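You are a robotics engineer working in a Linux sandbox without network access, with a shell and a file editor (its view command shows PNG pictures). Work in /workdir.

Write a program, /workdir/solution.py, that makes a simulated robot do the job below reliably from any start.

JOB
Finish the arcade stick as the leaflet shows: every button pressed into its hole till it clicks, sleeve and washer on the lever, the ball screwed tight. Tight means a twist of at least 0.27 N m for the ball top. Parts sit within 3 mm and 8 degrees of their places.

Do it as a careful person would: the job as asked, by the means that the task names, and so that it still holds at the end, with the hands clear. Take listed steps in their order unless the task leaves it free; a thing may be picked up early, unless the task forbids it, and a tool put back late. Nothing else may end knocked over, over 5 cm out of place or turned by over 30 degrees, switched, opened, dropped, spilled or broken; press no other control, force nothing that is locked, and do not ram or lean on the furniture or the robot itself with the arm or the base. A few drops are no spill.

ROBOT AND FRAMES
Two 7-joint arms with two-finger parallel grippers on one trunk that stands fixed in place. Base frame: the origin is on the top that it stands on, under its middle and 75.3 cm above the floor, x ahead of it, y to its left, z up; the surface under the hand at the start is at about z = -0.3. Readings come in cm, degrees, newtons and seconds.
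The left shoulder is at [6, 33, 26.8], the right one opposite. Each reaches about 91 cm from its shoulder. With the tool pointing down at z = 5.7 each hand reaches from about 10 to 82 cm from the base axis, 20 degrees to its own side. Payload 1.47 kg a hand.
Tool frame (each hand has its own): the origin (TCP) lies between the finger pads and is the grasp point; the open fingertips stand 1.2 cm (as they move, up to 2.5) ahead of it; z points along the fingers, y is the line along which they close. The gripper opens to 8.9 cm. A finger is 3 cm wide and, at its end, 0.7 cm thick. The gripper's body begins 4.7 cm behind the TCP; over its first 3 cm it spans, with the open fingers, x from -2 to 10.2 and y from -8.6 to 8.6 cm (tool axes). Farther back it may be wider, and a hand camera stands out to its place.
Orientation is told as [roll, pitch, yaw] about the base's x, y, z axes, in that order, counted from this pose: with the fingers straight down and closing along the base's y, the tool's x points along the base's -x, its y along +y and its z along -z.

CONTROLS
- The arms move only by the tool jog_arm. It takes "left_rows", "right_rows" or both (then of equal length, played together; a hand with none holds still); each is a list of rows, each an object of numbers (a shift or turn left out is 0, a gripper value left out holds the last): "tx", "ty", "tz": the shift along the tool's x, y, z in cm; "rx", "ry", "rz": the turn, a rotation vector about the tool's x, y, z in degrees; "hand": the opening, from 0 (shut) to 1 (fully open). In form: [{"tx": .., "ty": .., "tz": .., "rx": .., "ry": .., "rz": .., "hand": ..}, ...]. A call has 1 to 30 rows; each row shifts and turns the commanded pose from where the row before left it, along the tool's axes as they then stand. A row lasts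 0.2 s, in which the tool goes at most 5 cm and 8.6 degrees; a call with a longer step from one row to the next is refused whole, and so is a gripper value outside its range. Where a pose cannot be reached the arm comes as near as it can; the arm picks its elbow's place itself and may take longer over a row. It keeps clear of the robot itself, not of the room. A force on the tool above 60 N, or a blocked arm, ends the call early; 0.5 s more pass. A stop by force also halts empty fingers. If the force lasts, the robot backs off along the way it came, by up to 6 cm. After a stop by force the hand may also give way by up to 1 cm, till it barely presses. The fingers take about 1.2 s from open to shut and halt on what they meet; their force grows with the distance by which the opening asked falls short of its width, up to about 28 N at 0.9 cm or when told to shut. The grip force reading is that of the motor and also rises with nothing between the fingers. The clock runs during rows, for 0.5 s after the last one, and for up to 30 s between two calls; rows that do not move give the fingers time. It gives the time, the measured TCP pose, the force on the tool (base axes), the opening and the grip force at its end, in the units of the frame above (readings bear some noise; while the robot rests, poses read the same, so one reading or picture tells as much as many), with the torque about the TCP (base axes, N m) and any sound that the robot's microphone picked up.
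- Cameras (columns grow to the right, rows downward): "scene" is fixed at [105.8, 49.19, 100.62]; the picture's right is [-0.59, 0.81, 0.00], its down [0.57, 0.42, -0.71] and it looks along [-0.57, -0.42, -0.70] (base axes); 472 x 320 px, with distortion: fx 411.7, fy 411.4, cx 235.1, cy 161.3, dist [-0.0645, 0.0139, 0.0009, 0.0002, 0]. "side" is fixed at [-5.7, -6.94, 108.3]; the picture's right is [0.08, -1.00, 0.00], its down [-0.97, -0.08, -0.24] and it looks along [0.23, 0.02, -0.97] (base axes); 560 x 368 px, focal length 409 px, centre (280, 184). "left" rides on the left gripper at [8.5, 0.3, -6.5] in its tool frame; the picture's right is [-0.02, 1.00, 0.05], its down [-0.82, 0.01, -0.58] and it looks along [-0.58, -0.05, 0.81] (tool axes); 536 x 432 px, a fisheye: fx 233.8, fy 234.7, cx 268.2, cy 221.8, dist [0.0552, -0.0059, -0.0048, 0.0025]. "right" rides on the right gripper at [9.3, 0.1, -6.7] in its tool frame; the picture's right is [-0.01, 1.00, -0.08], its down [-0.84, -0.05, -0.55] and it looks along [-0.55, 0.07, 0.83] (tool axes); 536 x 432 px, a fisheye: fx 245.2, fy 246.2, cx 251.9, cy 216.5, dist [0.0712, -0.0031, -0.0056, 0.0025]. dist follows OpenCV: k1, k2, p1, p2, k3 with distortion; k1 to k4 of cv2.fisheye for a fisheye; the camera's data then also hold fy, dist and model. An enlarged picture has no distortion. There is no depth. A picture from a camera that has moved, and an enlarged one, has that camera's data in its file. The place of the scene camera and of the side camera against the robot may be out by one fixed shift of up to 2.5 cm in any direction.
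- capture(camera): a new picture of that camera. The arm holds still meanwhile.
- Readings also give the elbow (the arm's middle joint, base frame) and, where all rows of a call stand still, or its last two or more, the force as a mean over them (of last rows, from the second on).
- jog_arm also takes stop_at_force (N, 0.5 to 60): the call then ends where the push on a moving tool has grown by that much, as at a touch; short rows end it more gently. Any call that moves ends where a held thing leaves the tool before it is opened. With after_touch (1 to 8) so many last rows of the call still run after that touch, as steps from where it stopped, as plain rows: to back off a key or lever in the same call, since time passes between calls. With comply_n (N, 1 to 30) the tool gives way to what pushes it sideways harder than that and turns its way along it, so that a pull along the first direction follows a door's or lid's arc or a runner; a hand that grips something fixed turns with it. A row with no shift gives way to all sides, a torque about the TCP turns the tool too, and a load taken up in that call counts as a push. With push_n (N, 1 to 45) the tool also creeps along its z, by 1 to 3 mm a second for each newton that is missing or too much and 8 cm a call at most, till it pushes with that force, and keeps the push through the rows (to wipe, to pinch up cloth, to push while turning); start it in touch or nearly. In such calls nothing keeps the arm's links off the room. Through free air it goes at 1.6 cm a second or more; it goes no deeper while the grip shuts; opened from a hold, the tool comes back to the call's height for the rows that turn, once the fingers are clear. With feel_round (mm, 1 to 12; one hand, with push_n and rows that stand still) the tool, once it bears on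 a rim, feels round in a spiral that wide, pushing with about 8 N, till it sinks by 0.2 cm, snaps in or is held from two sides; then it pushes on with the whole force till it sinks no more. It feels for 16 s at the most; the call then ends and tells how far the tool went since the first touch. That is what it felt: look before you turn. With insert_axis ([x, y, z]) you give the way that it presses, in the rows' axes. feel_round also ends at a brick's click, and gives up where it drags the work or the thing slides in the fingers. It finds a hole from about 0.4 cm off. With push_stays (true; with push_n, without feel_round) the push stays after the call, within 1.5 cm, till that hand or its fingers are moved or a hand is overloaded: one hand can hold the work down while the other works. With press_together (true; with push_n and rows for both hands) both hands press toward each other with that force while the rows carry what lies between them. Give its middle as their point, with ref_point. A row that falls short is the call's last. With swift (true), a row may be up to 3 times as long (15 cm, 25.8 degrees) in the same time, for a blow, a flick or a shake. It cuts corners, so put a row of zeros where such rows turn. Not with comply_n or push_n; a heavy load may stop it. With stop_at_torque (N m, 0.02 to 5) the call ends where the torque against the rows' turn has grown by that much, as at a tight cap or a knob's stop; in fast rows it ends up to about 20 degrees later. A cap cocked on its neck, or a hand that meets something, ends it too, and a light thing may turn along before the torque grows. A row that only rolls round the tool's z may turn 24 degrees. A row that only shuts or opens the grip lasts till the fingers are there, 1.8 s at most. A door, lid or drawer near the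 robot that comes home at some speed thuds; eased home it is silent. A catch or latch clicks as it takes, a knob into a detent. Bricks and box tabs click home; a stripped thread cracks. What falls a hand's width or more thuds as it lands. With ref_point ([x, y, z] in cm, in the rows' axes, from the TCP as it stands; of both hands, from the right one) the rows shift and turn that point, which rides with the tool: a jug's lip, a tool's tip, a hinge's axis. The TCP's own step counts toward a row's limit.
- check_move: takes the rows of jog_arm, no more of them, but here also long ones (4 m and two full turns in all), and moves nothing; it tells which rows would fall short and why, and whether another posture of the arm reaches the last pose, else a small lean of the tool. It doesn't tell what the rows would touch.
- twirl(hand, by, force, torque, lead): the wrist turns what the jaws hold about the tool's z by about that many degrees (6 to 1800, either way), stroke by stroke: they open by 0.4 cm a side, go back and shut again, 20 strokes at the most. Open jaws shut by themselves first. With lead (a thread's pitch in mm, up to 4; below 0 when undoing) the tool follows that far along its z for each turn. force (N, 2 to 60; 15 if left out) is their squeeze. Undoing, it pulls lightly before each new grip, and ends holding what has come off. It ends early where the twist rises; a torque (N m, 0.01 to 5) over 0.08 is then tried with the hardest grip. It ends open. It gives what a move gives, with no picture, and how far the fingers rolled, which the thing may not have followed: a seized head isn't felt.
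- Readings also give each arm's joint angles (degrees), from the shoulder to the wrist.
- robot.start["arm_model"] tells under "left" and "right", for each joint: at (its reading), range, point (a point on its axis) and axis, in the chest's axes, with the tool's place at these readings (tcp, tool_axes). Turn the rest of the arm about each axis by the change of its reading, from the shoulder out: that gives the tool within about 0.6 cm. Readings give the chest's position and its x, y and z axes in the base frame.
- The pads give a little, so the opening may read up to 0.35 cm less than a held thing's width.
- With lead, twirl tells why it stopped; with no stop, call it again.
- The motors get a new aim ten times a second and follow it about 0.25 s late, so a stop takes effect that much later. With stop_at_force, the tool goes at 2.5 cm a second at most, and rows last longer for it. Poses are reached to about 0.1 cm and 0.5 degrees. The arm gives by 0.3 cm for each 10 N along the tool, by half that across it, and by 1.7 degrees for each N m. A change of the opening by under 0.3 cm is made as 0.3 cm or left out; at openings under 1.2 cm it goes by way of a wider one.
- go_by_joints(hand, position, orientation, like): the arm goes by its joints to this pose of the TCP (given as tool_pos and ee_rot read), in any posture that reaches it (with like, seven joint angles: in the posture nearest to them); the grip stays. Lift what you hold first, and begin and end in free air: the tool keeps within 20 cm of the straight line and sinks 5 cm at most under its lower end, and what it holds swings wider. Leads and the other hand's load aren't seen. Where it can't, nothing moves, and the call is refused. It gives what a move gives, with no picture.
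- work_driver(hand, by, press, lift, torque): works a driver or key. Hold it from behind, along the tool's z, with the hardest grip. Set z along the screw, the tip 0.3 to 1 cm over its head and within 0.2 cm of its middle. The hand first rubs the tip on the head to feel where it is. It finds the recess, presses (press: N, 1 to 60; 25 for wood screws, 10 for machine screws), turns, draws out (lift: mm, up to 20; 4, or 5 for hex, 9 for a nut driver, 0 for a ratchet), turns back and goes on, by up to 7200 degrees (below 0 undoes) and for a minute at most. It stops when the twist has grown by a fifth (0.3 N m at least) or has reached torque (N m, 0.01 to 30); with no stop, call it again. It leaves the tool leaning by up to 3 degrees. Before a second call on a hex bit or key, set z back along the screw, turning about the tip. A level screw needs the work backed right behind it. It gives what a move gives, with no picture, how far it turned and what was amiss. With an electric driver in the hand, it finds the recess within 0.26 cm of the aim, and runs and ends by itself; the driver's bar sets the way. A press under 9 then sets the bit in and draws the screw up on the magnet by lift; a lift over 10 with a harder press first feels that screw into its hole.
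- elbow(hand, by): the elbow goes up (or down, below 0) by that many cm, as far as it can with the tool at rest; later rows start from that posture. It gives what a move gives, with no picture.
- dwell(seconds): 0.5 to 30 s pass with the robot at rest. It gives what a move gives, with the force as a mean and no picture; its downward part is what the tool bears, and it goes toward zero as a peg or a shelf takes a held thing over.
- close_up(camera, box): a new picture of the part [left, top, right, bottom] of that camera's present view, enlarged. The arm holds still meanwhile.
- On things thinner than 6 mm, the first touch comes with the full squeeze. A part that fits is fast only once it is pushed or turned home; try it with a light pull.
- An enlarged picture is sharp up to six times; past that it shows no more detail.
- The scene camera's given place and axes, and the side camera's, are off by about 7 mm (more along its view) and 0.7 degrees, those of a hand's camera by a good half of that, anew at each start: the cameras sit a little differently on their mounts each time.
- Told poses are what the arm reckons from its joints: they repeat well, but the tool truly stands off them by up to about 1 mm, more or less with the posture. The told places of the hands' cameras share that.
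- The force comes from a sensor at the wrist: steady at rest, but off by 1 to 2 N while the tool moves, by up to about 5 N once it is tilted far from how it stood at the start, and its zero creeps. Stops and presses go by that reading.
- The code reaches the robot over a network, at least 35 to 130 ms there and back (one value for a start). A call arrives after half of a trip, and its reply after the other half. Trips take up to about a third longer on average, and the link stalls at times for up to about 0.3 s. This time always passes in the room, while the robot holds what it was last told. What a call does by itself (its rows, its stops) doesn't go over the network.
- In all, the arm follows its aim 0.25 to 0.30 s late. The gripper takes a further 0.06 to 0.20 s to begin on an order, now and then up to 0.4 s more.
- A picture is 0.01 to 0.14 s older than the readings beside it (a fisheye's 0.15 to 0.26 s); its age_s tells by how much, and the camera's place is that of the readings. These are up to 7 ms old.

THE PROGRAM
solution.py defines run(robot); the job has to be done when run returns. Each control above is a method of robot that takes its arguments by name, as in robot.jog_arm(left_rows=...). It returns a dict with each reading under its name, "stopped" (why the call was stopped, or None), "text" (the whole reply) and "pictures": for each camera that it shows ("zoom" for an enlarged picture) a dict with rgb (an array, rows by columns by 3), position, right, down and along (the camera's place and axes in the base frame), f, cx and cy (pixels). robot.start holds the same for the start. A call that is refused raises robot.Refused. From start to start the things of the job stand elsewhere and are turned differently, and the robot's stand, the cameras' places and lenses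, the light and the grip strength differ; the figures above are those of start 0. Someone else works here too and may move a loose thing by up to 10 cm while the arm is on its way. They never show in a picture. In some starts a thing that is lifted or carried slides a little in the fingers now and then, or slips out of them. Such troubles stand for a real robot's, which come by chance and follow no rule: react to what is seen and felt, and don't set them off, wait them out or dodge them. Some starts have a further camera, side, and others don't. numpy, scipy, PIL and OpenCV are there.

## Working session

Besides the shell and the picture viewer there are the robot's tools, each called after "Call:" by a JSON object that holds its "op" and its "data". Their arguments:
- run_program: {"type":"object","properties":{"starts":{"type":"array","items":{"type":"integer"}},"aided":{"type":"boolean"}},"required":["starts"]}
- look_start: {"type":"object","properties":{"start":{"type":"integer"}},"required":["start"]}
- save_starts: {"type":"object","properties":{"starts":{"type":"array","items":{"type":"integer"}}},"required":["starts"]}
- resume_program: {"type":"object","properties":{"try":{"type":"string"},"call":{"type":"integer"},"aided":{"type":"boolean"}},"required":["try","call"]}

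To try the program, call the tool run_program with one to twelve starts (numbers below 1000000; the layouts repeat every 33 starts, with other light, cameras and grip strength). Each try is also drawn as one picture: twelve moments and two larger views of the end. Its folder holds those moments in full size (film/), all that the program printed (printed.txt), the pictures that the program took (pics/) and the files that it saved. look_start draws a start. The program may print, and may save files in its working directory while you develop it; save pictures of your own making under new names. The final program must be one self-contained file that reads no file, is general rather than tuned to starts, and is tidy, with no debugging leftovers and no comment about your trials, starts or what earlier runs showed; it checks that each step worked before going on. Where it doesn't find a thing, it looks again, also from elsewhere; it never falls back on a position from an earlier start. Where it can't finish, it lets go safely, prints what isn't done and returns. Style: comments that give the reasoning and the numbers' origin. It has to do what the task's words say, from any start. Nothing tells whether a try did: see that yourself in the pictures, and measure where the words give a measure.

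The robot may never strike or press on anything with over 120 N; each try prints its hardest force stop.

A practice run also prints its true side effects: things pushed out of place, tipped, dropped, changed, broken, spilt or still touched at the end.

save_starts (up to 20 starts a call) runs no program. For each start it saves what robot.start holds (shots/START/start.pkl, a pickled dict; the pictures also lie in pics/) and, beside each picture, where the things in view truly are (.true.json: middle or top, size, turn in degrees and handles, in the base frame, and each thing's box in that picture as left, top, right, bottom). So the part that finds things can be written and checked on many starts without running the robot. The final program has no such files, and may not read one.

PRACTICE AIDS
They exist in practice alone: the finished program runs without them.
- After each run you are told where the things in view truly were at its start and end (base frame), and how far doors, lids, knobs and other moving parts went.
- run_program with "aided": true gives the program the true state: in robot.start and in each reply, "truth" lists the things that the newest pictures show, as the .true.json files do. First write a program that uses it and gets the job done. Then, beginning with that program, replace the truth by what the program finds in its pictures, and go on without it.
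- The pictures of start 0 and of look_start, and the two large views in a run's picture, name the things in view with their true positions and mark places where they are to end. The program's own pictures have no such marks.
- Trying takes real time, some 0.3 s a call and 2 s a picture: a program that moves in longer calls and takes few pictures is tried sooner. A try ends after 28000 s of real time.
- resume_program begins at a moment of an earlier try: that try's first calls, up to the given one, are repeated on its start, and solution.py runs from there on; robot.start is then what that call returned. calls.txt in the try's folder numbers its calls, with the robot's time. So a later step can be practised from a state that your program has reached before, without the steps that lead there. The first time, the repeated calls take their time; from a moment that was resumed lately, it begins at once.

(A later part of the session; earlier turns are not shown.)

```bash
cd /workdir && ls dev dev/src && wc -l dev/src/*.py && cat dev/src/a_core.py dev/src/b_arm.py
```

```text
dev:
armfit.py
ba0.py
base0.py
build.py
exp_survey.py
hooks.py
lib.py
m.png
m2.png
mont.py
src
t_bench.py
t_case.py
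t_cloud.py
t_parts.py
t_prof.py
truth.py
x3.npy
x3b.npy

dev/src:
a_core.py
b_arm.py
c_view.py
d_edges.py
e_case.py
f_bench.py
g_parts.py
h_room.py
i_survey.py
   82 dev/src/a_core.py
  230 dev/src/b_arm.py
   84 dev/src/c_view.py
  109 dev/src/d_edges.py
  109 dev/src/e_case.py
  104 dev/src/f_bench.py
  227 dev/src/g_parts.py
  159 dev/src/h_room.py
  234 dev/src/i_survey.py
 1338 total
"""Finishes the arcade stick: twelve buttons, the sleeve, the washer and the ball top.

Both hands first look at the bench from above.  The case's holes calibrate the hand cameras, the
leaflet's view "from above" tells which colour goes where, and the parts are found by their
outlines.  Each part is then fetched, measured in the fingers, fitted and checked, in the order of
the leaflet's steps.

Lengths are in cm, angles in degrees, forces in N, all in the base frame unless a name says
otherwise.  A pose is a position and a matrix whose columns are the axes.
"""
import copy
import functools
import itertools

import cv2
import numpy as np
from scipy import ndimage
from scipy.optimize import least_squares, linear_sum_assignment
from scipy.signal import fftconvolve
from scipy.sparse.csgraph import dijkstra
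from scipy.spatial import cKDTree
from scipy.spatial.transform import Rotation

# ------------------------------------------------------------------------------------ geometry

UP = np.array([0.0, 0.0, 1.0])
FINGERS_DOWN = np.diag([-1.0, 1.0, -1.0])  # the tool's axes at roll = pitch = yaw = 0


def norm(v):
    return np.linalg.norm(v, axis=-1)


def dot(a, b):
    return np.sum(a * b, axis=-1)


def unit(v):
    return v / (norm(v)[..., None] + 1e-12)


def across(v, axis):
    """The part of v that is square to the unit vector axis."""
    return v - dot(v, axis)[..., None] * axis


def angle(a, b):
    return np.degrees(np.arccos(np.clip(dot(unit(a), unit(b)), -1, 1)))


def angle_about(axis, a, b):
    """The signed turn about the unit vector axis that takes a towards b."""
    return np.degrees(np.arctan2(dot(axis, np.cross(a, b)), dot(across(a, axis), b)))


def heading(degrees):
    a = np.radians(degrees)
    return np.stack([np.cos(a), np.sin(a), np.zeros_like(a)], axis=-1)


def turn(rotation_vector):
    return Rotation.from_rotvec(rotation_vector, degrees=True).as_matrix()


def turn_vector(matrix):
    return Rotation.from_matrix(matrix).as_rotvec(degrees=True)


def axes_from(z, y):
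    """Axes with the given z, and with y as near to the given one as that allows."""
    z = unit(z)
    y = unit(across(y, z))
    return np.stack(np.broadcast_arrays(np.cross(y, z), y, z), axis=-1)


def axes_along(z):
    """Some axes with the given z."""
    return axes_from(z, np.eye(3)[np.argmin(np.abs(z), axis=-1)])


def rotate(axes, v):
    return np.einsum('...ij,...j->...i', axes, v)
# ------------------------------------------------------------------------------------ the arms

FULL_OPENING = 8.9
ROW_SHIFT, ROW_TURN = 4.5, 8.0  # a little under the 5 cm and 8.6 degrees that a row may take
REST = [{'tz': 0.0}] * 2        # the arm lags by 0.3 s; two idle rows let it settle fully

# The right arm as balls (link, x, y, z, radius), from the shoulder with all joints at zero,
# measured on pictures of the robot.  The left arm is its mirror image.
ARM_BALLS = np.array([
    (0, 0, 0, -26, 6.6), (0, 0, 0, -21, 5.8), (0, 0, 0, -16, 5.6), (1, 0, 0, -11, 5.4),
    (1, 0, 0, -6, 5.4), (1, 0, 1, -1, 5.4), (1, 0, 5, 0, 5), (2, 0, 9, 0, 5), (2, 0, 8, 6, 5),
    (2, 0, 4, 12, 5), (2, 0, 0, 18, 5), (3, 1, 0, 23, 5), (3, 5, 0, 29, 5), (4, 5, -8, 29, 5),
    (4, 2, -7, 35, 5), (4, -1.5, -3, 41, 4.6), (4, -2.5, 0, 46, 4.4), (5, -2.5, -3, 51, 4.4),
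    (5, -2.5, -7, 57, 4), (5, -2.5, -7, 63.5, 4.6), (6, -2.5, 0, 63.5, 4.8), (6, -6, 0, 63.5, 4),
    (6, -10.1, 0, 64, 4.6), (6, -10.1, 0, 69, 4.2)])
COLUMN = 8  # so many of these balls make up the column, which stays in its place


def fingertip(opening):
    """How far the fingertips stand ahead of the TCP: they swing back as they open."""
    return np.interp(opening, [3.1, 4.9, 6.7, FULL_OPENING], [2.45, 2.28, 1.94, 1.2])


def finger_balls(opening):
    """The pads (3.2 wide, 4 long, 0.6 thick) and the ribs behind them, as balls in tool axes."""
    y, tip = opening / 2, fingertip(opening)
    one = [(x, y + 0.3, tip - back, 0.33)
           for x in (-1.25, -0.42, 0.42, 1.25) for back in (0.33, 1.2, 2.3, 3.6)]
    one += [(0, y + 0.65, tip - back, 0.8) for back in (1.5, 2.6, 3.8)]
    return np.vstack([one, np.array(one) * (1, -1, 1, 1)])


FINGERS = len(finger_balls(0))


class Trouble(Exception):
    """A step did not work out; the message says what was seen or felt."""


class Arm:
    """One arm: its readings, its shape and kinematics, and its plain moves."""

    def __init__(self, robot, name, readings):
        self.robot, self.name, self.readings = robot, name, readings
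        self.side = 1 if name == 'left' else -1
        self.lens_fix = np.zeros(6)  # the camera's true shift and turn against its told place
        self.load = np.zeros((0, 4))  # what the fingers hold, as balls in tool axes

        model = robot.start['arm_model'][name]
        chest_axes, chest = np.array(readings['chest axes']), np.array(readings['chest position'])
        self.limits = np.array(model['range'])
        self.points = np.array(model['point']) @ chest_axes + chest
        self.shafts = unit(np.array(model['axis']) @ chest_axes)
        # Turn the told model back to all joints at zero, where the arm points straight up.
        turns, shifts = self.links(-np.array(model['at']))
        self.points = rotate(turns[:7], self.points) + shifts[:7]
        self.shafts = rotate(turns[:7], self.shafts)
        self.zero_tcp = turns[7] @ (model['tcp'] @ chest_axes + chest) + shifts[7]
        self.zero_axes = turns[7] @ (model['tool_axes'] @ chest_axes).T
        self.shoulder = self.points[0]

        self.optics = robot.capture(camera=name)['pictures'][name]
        self.eye = (self.optics['position'] - self.position) @ self.axes
        self.eye_axes = np.array([self.optics[k] for k in ('right', 'down', 'along')]) @ self.axes
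        # The free view runs from the picture's top to the fingertips; gaze is its middle.
        top = turn(53 * self.optics['cy'] / self.optics['fy'] * self.eye_axes[0]) @ self.eye_axes[2]
        self.gaze = unit(top + unit(fingertip(FULL_OPENING) * UP + (1.6, 0, 0) - self.eye))

    @property
    def position(self):
        return np.array(self.readings[self.name + '_tool_pos'])

    @property
    def axes(self):
        told = Rotation.from_euler('xyz', self.readings[self.name + '_ee_rot'], degrees=True)
        return told.as_matrix() @ FINGERS_DOWN

    @property
    def joints(self):
        return np.array(self.readings[self.name + '_joint angles'])

    @property
    def opening(self):
        return self.readings[self.name + '_grip_width']

    @property
    def force(self):
        return np.array(self.readings[self.name + '_wrist_force'])

    def links(self, joints):
        """The turn and shift of links 0 to 7 for one posture or for an array of them."""
        turns = [np.broadcast_to(np.eye(3), joints.shape[:-1] + (3, 3))]
        shifts = [np.zeros(joints.shape[:-1] + (3,))]
        for i, (point, shaft) in enumerate(zip(self.points, self.shafts)):
            own = turn(joints[..., i, None] * shaft)
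            shifts.append(shifts[-1] + rotate(turns[-1], point - own @ point))
            turns.append(turns[-1] @ own)
        return np.stack(turns, axis=-3), np.stack(shifts, axis=-2)

    def forward(self, joints):
        turns, shifts = self.links(joints)
        last = turns[..., 7, :, :]
        return last @ self.zero_tcp + shifts[..., 7, :], last @ self.zero_axes

    def inverse(self, position, axes):
        """Elbow-up postures (joint 3 at zero) for tool poses, and how far they are from any limit.

        The slack is in degrees, and below zero where a pose is out of reach.  The last joint's
        axis passes beside the wrist, on the side that the forearm points to, so the wrist's place
        and the forearm's direction are found from each other in turn.
        """
        position, z = np.broadcast_arrays(position, axes[..., 2])
        upper, fore, hand = np.diff([*self.points[[0, 3, 5]], self.zero_tcp], axis=0)
        a, b = norm(upper), norm(fore)
        aside = unit(across(position - self.shoulder, z))
        for _ in range(30):
            wrist = position - self.shoulder - hand[2] * z + hand[0] * aside
            span = np.clip(norm(wrist), abs(a - b) + 0.1, a + b - 0.1)
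            out, slope = unit(across(wrist, UP)), np.radians(angle(wrist, UP))
            at_shoulder = np.arccos((a * a + span * span - b * b) / (2 * a * span))
            at_wrist = np.arccos((b * b + span * span - a * a) / (2 * b * span))
            lift = slope - at_shoulder - np.arctan2(upper[0], upper[2])
            bend = slope + at_wrist - np.arctan2(fore[0], fore[2])
            forearm = np.sin(bend)[..., None] * out + np.cos(bend)[..., None] * UP
            aside = unit(aside + unit(across(forearm, z)))
        hinge = unit(np.cross(forearm, z))
        last = axes @ self.zero_axes[1]
        joints = np.stack([
            angle_about(UP, heading(0), out), np.degrees(lift), 0 * lift, np.degrees(bend - lift),
            angle_about(forearm, np.cross(UP, out), hinge), angle(forearm, z),
            angle_about(z, hinge, last)], axis=-1) * np.sign(self.shafts.sum(axis=1))
        slack = np.minimum(joints - self.limits[:, 0], self.limits[:, 1] - joints).min(axis=-1)
        # A stretched elbow or wrist is singular, so these count as limits too.
        slack = np.minimum(slack, np.degrees(at_shoulder + at_wrist) - 12)
        slack = np.minimum(slack, angle(forearm, z) - 12)
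        reached = norm(self.forward(joints)[0] - position) < 0.3
        return joints, np.where(reached, slack, -1.0)

    def hand_balls(self, opening):
        """The fingers, their knuckles, the body and the camera, as balls in tool axes."""
        out = np.interp(opening, [0, 3.6, FULL_OPENING], [3.9, 5.6, 7.4])
        back = np.interp(opening, [0, 3.6, FULL_OPENING], [-4.3, -4.9, -6.8])
        root = np.array([0, opening / 2 + 1.0, fingertip(opening) - 4.9, 1.3])
        knuckle, hinge = np.array([0, out, back, 1.4]), np.array([0, 3.6, -9, 1.5])
        one = np.vstack([np.linspace(root, knuckle, 4), np.linspace(knuckle, hinge, 3)[1:],
                         (root + (0, 1.3, -6, 1.5)) / 2,
                         (0.4, 2.8, -7.2, 2.8), (0, 2, -11, 3.7), (0, 1.5, -14, 3.9)])
        camera = np.append(self.eye - 1.3 * self.eye_axes[2], 2.1)
        middle = [(0.4, 0, -7, 2.7), (0, 0, -17, 5.2), (-4.2, 0, -9.5, 2), (-4.2, 0, -11, 2),
                  (4.5, 0, -11.3, 1.4), (6.6, 0, -10, 1.4), camera]
        return np.vstack([finger_balls(opening), one, one * (1, -1, 1, 1), middle])

    def arm_balls(self, joints):
        """The middles of ARM_BALLS in these postures."""
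        turns, shifts = self.links(joints)
        link = ARM_BALLS[:, 0].astype(int)
        at_zero = self.shoulder + ARM_BALLS[:, 1:4] * (1, -self.side, 1)
        return rotate(turns[..., link, :, :], at_zero) + shifts[..., link, :]

    def balls(self):
        """The whole arm and hand as they stand now."""
        hand = self.hand_balls(self.opening)
        return np.vstack([np.c_[self.arm_balls(self.joints), ARM_BALLS[:, 4]],
                          np.c_[self.position + hand[:, :3] @ self.axes.T, hand[:, 3]]])

    def call(self, control, **arguments):
        reply = getattr(self.robot, control)(**arguments)
        self.readings.update(reply)
        return reply

    def jog(self, rows, **options):
        """Plays rows, 30 to a call.  A stop that was not asked for is trouble."""
        for first in range(0, len(rows), 30):
            reply = self.call('jog_arm', **{self.name + '_rows': rows[first:first + 30]}, **options)
            if reply['stopped'] and not options:
                raise Trouble(f"the {self.name} arm stopped: {reply['stopped']}")
            if reply['stopped']:
                break
        return reply

    def rows_through(self, poses, pace=1.0):
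        """Rows that lead from the present pose straight to each of the poses in turn."""
        rows, here, axes = [], self.position, self.axes
        for there, wanted in poses:
            shift, twist = there - here, turn_vector(axes.T @ wanted)
            count = int(max(norm(shift) / ROW_SHIFT, norm(twist) / ROW_TURN) / pace) + 1
            for _ in range(count):
                step = np.append(shift @ axes, twist) / count
                rows.append(dict(zip(('tx', 'ty', 'tz', 'rx', 'ry', 'rz'), step.tolist())))
                axes = axes @ turn(twist / count)
            here = there
        return rows

    def follow(self, poses, pace=1.0, within=0.3):
        """Moves through free air.  Rows are relative, so what is left over is made up after."""
        position, axes = poses[-1]
        for _ in range(3):
            self.jog(self.rows_through(poses, pace) + REST)
            miss = norm(self.position - position)
            if miss < within and norm(turn_vector(axes.T @ self.axes)) < 1:
                return
            if miss > 3:
                break
            poses = poses[-1:]
        if miss > 0.3:
            raise Trouble(f'the {self.name} hand fell {miss:.1f} cm short of its aim')

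    def glide(self, position, axes=None, **options):
        self.follow([(position, self.axes if axes is None else axes)], **options)

    def swing(self, joints):
        """Goes by the joints to a posture; False if the robot refuses that."""
        position, axes = self.forward(joints)
        told = Rotation.from_matrix(axes @ FINGERS_DOWN).as_euler('xyz', degrees=True)
        try:
            reply = self.call('go_by_joints', hand=self.name, position=position.tolist(),
                              orientation=told.tolist(), like=joints.tolist())
        except self.robot.Refused:
            return False
        if reply['stopped']:
            raise Trouble(f"the {self.name} arm stopped: {reply['stopped']}")
        return True

    def feel(self, shift, force, row=0.3):
        """Shifts slowly till the push has grown by force; True if it touched something."""
        rows = self.rows_through([(self.position + shift, self.axes)], row / ROW_SHIFT)
        return bool(self.jog(rows, stop_at_force=force)['stopped'])

    def set_opening(self, opening):
        self.jog([{'hand': float(np.clip(opening / FULL_OPENING, 0, 1))}])
```

```bash
cd /workdir && cat dev/src/c_view.py dev/src/d_edges.py dev/src/e_case.py
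```

```text
# ------------------------------------------------------------------------------------ pictures

FIELD = 61  # the fisheyes' image circle ends a few degrees beyond this angle from their axis


def sample(image, pixels):
    """An image's values at any array of (column, row) places."""
    flat = pixels.reshape(-1, 2).astype(np.float32)
    padded = np.resize(flat, (len(flat) // 1024 + 1, 1024, 2))  # cv2 limits a map's sides
    values = cv2.remap(image, padded, None, cv2.INTER_LINEAR)
    values = values.reshape((-1,) + image.shape[2:])[:len(flat)]
    return values.reshape(pixels.shape[:-1] + image.shape[2:]).astype(np.float32)


class Camera:
    """A hand's camera at one place, as a fisheye or enlarged."""

    def __init__(self, arm, picture=None):
        self.arm = arm
        if picture is None:
            picture = arm.optics
            self.told = arm.position + arm.axes @ arm.eye, arm.eye_axes @ arm.axes.T
        else:
            self.told = (np.array(picture['position']),
                         np.array([picture[k] for k in ('right', 'down', 'along')]))
        self.focal = np.array([picture['f'], picture.get('fy', picture['f'])])
        # The told centre counts from a pixel's corner, cv2 from its middle.
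        self.centre = np.array([picture['cx'], picture['cy']]) - 0.5
        self.bend = picture['dist'] if picture.get('model') == 'fisheye' else None
        self.size = np.array(picture['rgb'].shape[1::-1])
        self.correct(arm.lens_fix)

    def correct(self, fix):
        self.eye = self.told[0] + fix[:3] @ self.told[1]
        self.rows = turn(fix[3:]) @ self.told[1]

    def project(self, points):
        seen = (points - self.eye) @ self.rows.T
        if self.bend is None:
            return self.centre + self.focal * seen[..., :2] / np.maximum(seen[..., 2:], 1e-3)
        off = np.arctan2(norm(seen[..., :2]), seen[..., 2])
        bent = off * np.polyval([*self.bend[::-1], 1], off * off)
        return self.centre + self.focal * unit(seen[..., :2]) * bent[..., None]

    def detail(self, point):
        """Pixels to a cm at that point."""
        depth = norm(point - self.eye) if self.bend is not None else (point - self.eye) @ self.rows[2]
        return self.focal[0] / np.maximum(depth, 1e-3)

    def open_pixels(self, balls):
        """255 where the picture shows the room, 0 outside the image circle and behind balls."""
        mask = np.zeros(self.size[::-1], np.uint8)
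        rim = self.eye + turn([0, FIELD, 0]) @ UP @ self.rows
        radius = norm(self.project(rim) - self.centre)
        cv2.circle(mask, self.centre.astype(int), int(radius), 255, -1)
        sight = balls[:, :3] - self.eye
        near = (angle(sight, self.rows[2]) < 75) & (norm(sight) > 1.5 * balls[:, 3])
        ring = heading(np.arange(0, 360, 30))
        for ball, frame in zip(balls[near], axes_along(sight[near])):
            outline = self.project(ball[:3] + (1.15 * ball[3] + 0.08) * ring @ frame.T)
            if np.abs(outline).max() < 3e4:
                cv2.fillConvexPoly(mask, outline.astype(np.int32), 0)
        mask[[0, -1]] = mask[:, [0, -1]] = 0
        return cv2.erode(mask, np.ones((5, 5), np.uint8))


class View(Camera):
    """A picture, lightly smoothed, with the robot's own parts masked out."""

    def __init__(self, arm, picture, balls):
        super().__init__(arm, picture)
        # Sixteen steps to a grey level keep what the smoothing gains in dark parts.
        self.image = cv2.GaussianBlur(picture['rgb'].astype(np.uint16) * 16, (0, 0), 0.9)
        self.mask = self.open_pixels(balls)
        steps = np.diff(self.image[::4, ::2].astype(np.float32), axis=1) / 16
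        shown = self.mask[::4, 2::2] > 0
        # Most of a picture is plain, so the median step between pixels is its grain.
        self.grain = max(np.median(norm(steps)[shown]), 0.5) if shown.any() else 1.0

    def colours(self, points):
        return sample(self.image, self.project(points)) / 16

    def shows(self, points):
        return sample(self.mask, self.project(points)) > 254
# ------------------------------------------------------------------------------------ edges
# Things are measured by laying their outline over the edges in the pictures.  An outline is points
# and the tangents there, which run anticlockwise round the inside as the camera sees it.

# From red, green and blue to brightness and two colour differences.  These count double, since a
# shadow changes them little.
OPPONENT = (unit(np.array([[1.0, 1, 1], [1, -1, 0], [1, 1, -2]])) * [[1], [2], [2]]).T


def circle(middle, radius, count):
    spokes = heading(np.arange(count) * 360 / count)
    return middle + radius * spokes, np.cross(UP, spokes)


def rectangle(middle, half, spacing):
    corners = middle + np.array([(-1, -1, 0), (1, -1, 0), (1, 1, 0), (-1, 1, 0)]) * (*half, 0)
    sides = []
    for a, b in zip(corners, np.roll(corners, -1, axis=0)):
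        points = np.linspace(a, b, int(norm(b - a) / spacing) + 3)[1:-1]
        sides.append((points, np.broadcast_to(unit(b - a), points.shape)))
    return join(sides)


def join(tuples):
    return tuple(np.concatenate(arrays) for arrays in zip(*tuples))


def grid(middle, axes, half, step):
    """Points of a plane as the rows and columns of an image."""
    x, y = (np.arange(-round(h / step), round(h / step) + 1) * step for h in half)
    return middle + x[:, None] * axes[:, 0] + y[:, None, None] * axes[:, 1]


def gradient(image):
    """The change from pixel to pixel, along the rows (real) and down the columns (imaginary)."""
    return (cv2.Scharr(image, -1, 1, 0) + 1j * cv2.Scharr(image, -1, 0, 1)) / 32


def blur(field, sigma):
    return ndimage.gaussian_filter(field, sigma, truncate=2.5)


def find_edges(view, points, tangents, reach, brighter=0):
    """Looks across an outline, up to reach to either side, for the strongest edge.

    brighter is 1 where the outside has to be the brighter, -1 the inside, and 0 for any edge.
    Returns the outward normals, how far along them the edges lie, and their weights, 0 to 1.
    """
    normals = unit(np.cross(tangents, view.eye - points))
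    step = max(0.6 / view.detail(points.mean(axis=0)), reach / 14)
    count = max(round(reach / step), 2)
    offsets = np.arange(-count - 2, count + 3) * step
    lines = points[:, None] + offsets[:, None] * normals[:, None]
    along = np.array([-2, 0, 2])[:, None, None, None] * step * tangents[:, None]
    colours = view.colours(lines + along).mean(axis=0) @ OPPONENT
    change = colours[:, 2:] - colours[:, :-2]
    brighter = np.reshape(brighter, (-1, 1))
    strength = np.where(brighter == 0, norm(change) / 1.5, brighter * change[..., 0])
    before, at, after = strength[:, :-2], strength[:, 1:-1], strength[:, 2:]
    peaks = np.where((at > before) & (at >= after), np.maximum(at, 0), 0)
    offsets = offsets[2:-2]
    best = np.arange(len(points)), np.argmax(peaks * (1 - 0.5 * (offsets / offsets[0]) ** 2), axis=1)
    curve = np.maximum(2 * at - before - after, 1e-6)[best]
    between = np.clip((after - before)[best] / (2 * curve), -0.5, 0.5)
    weights = peaks[best] ** 2 / (peaks[best] ** 2 + (2.5 * view.grain) ** 2)
    return normals, offsets[best[1]] + step * between, weights * view.shows(points)


def solve(rows, offsets, weights, spread, doubts, drift=0.0):
    """The step of the unknowns that best explains the edges' offsets, heedless of stray edges.

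    rows tell how each offset depends on the unknowns.  doubts tell how far these may be off their
    first guess, from which they have moved by drift so far.
    """
    pull, step = (spread / np.array(doubts)) ** 2, np.zeros(rows.shape[1])
    for width in (3, 2, 1.5, 1, 1):
        trust = weights / (1 + ((offsets - rows @ step) / (width * spread)) ** 2) ** 2
        step = np.linalg.solve((rows.T * trust) @ rows + np.diag(pull),
                               rows.T @ (trust * offsets) - pull * drift)
    return step


def match(views, plane, outlines, tone=lambda colours: colours.max(axis=-1)):
    """Slides flat outlines (points, tangents, brighter) over a plane as the views show it.

    Returns the share of the best one that lies on edges, its index, and its place on the plane.
    """
    step = norm(plane[0, 1] - plane[0, 0])
    field, seen = np.zeros(plane.shape[:2]), 0
    for view in (view for view in views if view.shows(plane[::8, ::8]).any()):
        slope, shown = gradient(tone(view.colours(plane))), view.shows(plane)
        field, seen = field + shown * slope / (np.abs(slope) + view.grain), seen + shown
    shape = [cv2.getOptimalDFTSize(n) for n in field.shape]
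    spectrum = np.fft.fft2(blur(field / np.maximum(seen, np.max(seen) / 2 + 0.5), 0.7), shape)
    results = []
    for index, (points, tangents, brighter) in enumerate(outlines):
        stamp = np.zeros(shape, complex)
        column, row = np.round(points[:, :2] / step).astype(int).T
        np.add.at(stamp, (row, column), brighter * (tangents[:, 1] - 1j * tangents[:, 0]))
        score = np.fft.ifft2(spectrum * np.fft.fft2(stamp).conj()).real
        score = score[:plane.shape[0], :plane.shape[1]] / np.abs(brighter).sum()
        results.append((score.max(), index, plane.reshape(-1, 3)[score.argmax()]))
    return max(results, key=lambda result: result[0])


def hue(views, spots):
    """The median colour at each view's spots, as a unit vector so that brightness drops out."""
    colours = np.vstack([view.colours(points)[view.shows(points)] for view, points in zip(views, spots)])
    return unit(np.median(unit(colours), axis=0)) if len(colours) else np.zeros(3)
# ------------------------------------------------------------------------------------ the case
# Sizes of the case and the parts were measured in enlarged pictures.  A kit may be some percent
# larger or smaller as a whole; that scale is taken from the case.  The case's frame lies in the
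# middle of its panel, with x away from the lever and y towards the row of small holes.

CASE_HALF, CASE_HEIGHT = np.array([12.215, 8.39]), 4.37
MAT_HALF, MAT_THICKNESS = np.array([33.2, 15.55]), 0.95
# The holes in the order of the leaflet's steps: small ones, upper row, lower row.
HOLES = np.array([(x, y, 0) for ys in ((5.73,) * 4, (-0.753, 0.582, 0.582, 0.015),
                                       (-4.47, -3.134, -3.134, -3.709))
                  for x, y in zip((-1.34, 2.10, 5.635, 9.163), ys)])
HOLE_RADII = np.repeat([1.108, 1.402], [4, 8])
LEVER, LEVER_HEIGHT = np.array([-7.837, -1.327, 0]), 3.3
STRIPES, STRIPE_HALF = np.array([(x, 5.36, 0) for x in (-10.44, -9.57, -8.72)]), (0.31, 1.92)


def panel_outline(filled):
    """The panel's points, tangents and brighter side: holes, the logo's stripes, then the rim."""
    pieces = [(circle(hole, radius, 20), -1 if i in filled else 1)
              for i, (hole, radius) in enumerate(zip(HOLES, HOLE_RADII))]
    pieces += [(rectangle(stripe, STRIPE_HALF, 0.7), -1) for stripe in STRIPES]
    pieces += [(rectangle(0, CASE_HALF, 1.0), 1)]
    return join((*piece, np.full(len(piece[0]), brighter)) for piece, brighter in pieces)


class Case:
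    def __init__(self):
        # The robot stands on the same table, so this height is right to a cm or so.
        self.middle = (MAT_THICKNESS + CASE_HEIGHT - 0.5) * UP
        self.axes, self.scale = np.eye(3), 1.0
        self.filled = {}  # the shape of the button in each hole that has one

    def at(self, points):
        return self.middle + self.scale * points @ self.axes.T

    @property
    def foot(self):
        return self.middle[2] - CASE_HEIGHT * self.scale

    def seated(self, hole, shape):
        """A button as it sits in that hole when it is home."""
        return Part(shape, self.at(HOLES[hole] - FLANGE_HEIGHT * UP) + shape.height / 2 * UP)

    def inset(self, points):
        """How far the points lie inside the panel's edge."""
        return np.min(CASE_HALF * self.scale - np.abs((points - self.middle) @ self.axes[:, :2]), axis=-1)

    def solids(self):
        half = np.append(CASE_HALF, CASE_HEIGHT / 2) * self.scale
        return [Box(self.middle - half[2] * UP, self.axes, half),
                Drum(self.at(LEVER + LEVER_HEIGHT / 2 * UP), UP, 0.3, LEVER_HEIGHT * self.scale),
                *(solid for item in self.filled.items() for solid in self.seated(*item).solids())]

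    def search(self, views, near, half):
        """Looks for the panel, turned any way, round a place; True if it was found."""
        points, tangents, brighter = panel_outline(self.filled)
        turns = turn(np.arange(0, 360, 3.0)[:, None] * UP)
        plane = grid(np.append(near[:2], self.middle[2]), np.eye(3), half, 0.3)
        score, best, place = match(
            views, plane, [(self.scale * points @ t.T, tangents @ t.T, brighter) for t in turns])
        _log('case search', score, place, best * 3)  #dev
        if score > 0.28:  # the panel scores about 0.5, other things under 0.2
            self.middle, self.axes = place, turns[best]
        return score > 0.28

    def outline_from(self, eye):
        points, tangents, brighter = panel_outline(self.filled)
        rim = np.any(np.abs(points[:, :2]) > CASE_HALF - 0.01, axis=1)
        covered = np.any(norm(points[:, None] - HOLES[list(self.filled)]) < 2.2, axis=1)
        points, tangents = self.at(points), tangents @ self.axes.T
        # The near rim has the case's equally dark wall behind it.
        clear = ~covered & ~(rim & (dot(np.cross(tangents, UP), eye - points) > -1))
        pieces = [(points[clear], tangents[clear], brighter[clear])]
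        for button in (self.seated(*item) for item in self.filled.items()):
            spokes, tangents, brighter = button.shape.outline_from(eye - button.middle, UP)
            above = np.flatnonzero((button.middle + spokes)[:, 2] > self.middle[2] - 0.005)[::3]
            pieces.append((button.middle + spokes[above], tangents[above], brighter[above]))
        return join(pieces)

    def fit(self, views, reaches, doubts, cameras=()):
        """Fits shift, yaw and scale to the views, and with them the given arms' camera mounts.

        Returns the share of the outline that lies on edges.
        """
        drift = np.concatenate([np.zeros(5)] + [arm.lens_fix for arm in cameras])
        # The mounts are told to about 0.4 cm and 0.4 degrees.
        doubts = np.append(doubts, np.full(6 * len(cameras), 0.4))
        for reach in reaches:
            equations = []
            for view in views:
                view.correct(view.arm.lens_fix)
                points, tangents, brighter = self.outline_from(view.eye)
                normals, offsets, weights = find_edges(view, points, tangents, reach, brighter)
                spokes = points - self.middle
                mount = np.hstack([-normals @ view.rows.T,
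                                   np.radians(np.cross(points - view.eye, normals)) @ view.rows.T])
                rows = np.column_stack([normals, np.radians(np.cross(spokes, normals)[:, 2]),
                                        dot(spokes, normals),
                                        *[mount * (arm is view.arm) for arm in cameras]])
                sharp = min(view.detail(self.middle) / 15, 1) ** 2
                equations.append((rows, offsets, weights * sharp, view.shows(points) * sharp))
            rows, offsets, weights, most = join(equations)
            step = solve(rows, offsets, weights, reach / 3, doubts, drift)
            drift += step
            self.middle, self.axes = self.middle + step[:3], turn(step[3] * UP) @ self.axes
            self.scale *= 1 + step[4]
            for arm, fix in zip(cameras, drift[5:].reshape(-1, 6)):
                arm.lens_fix = fix.copy()
        return np.sum(weights * (np.abs(offsets - rows @ step) < 0.06)) / max(most.sum(), 25)
```

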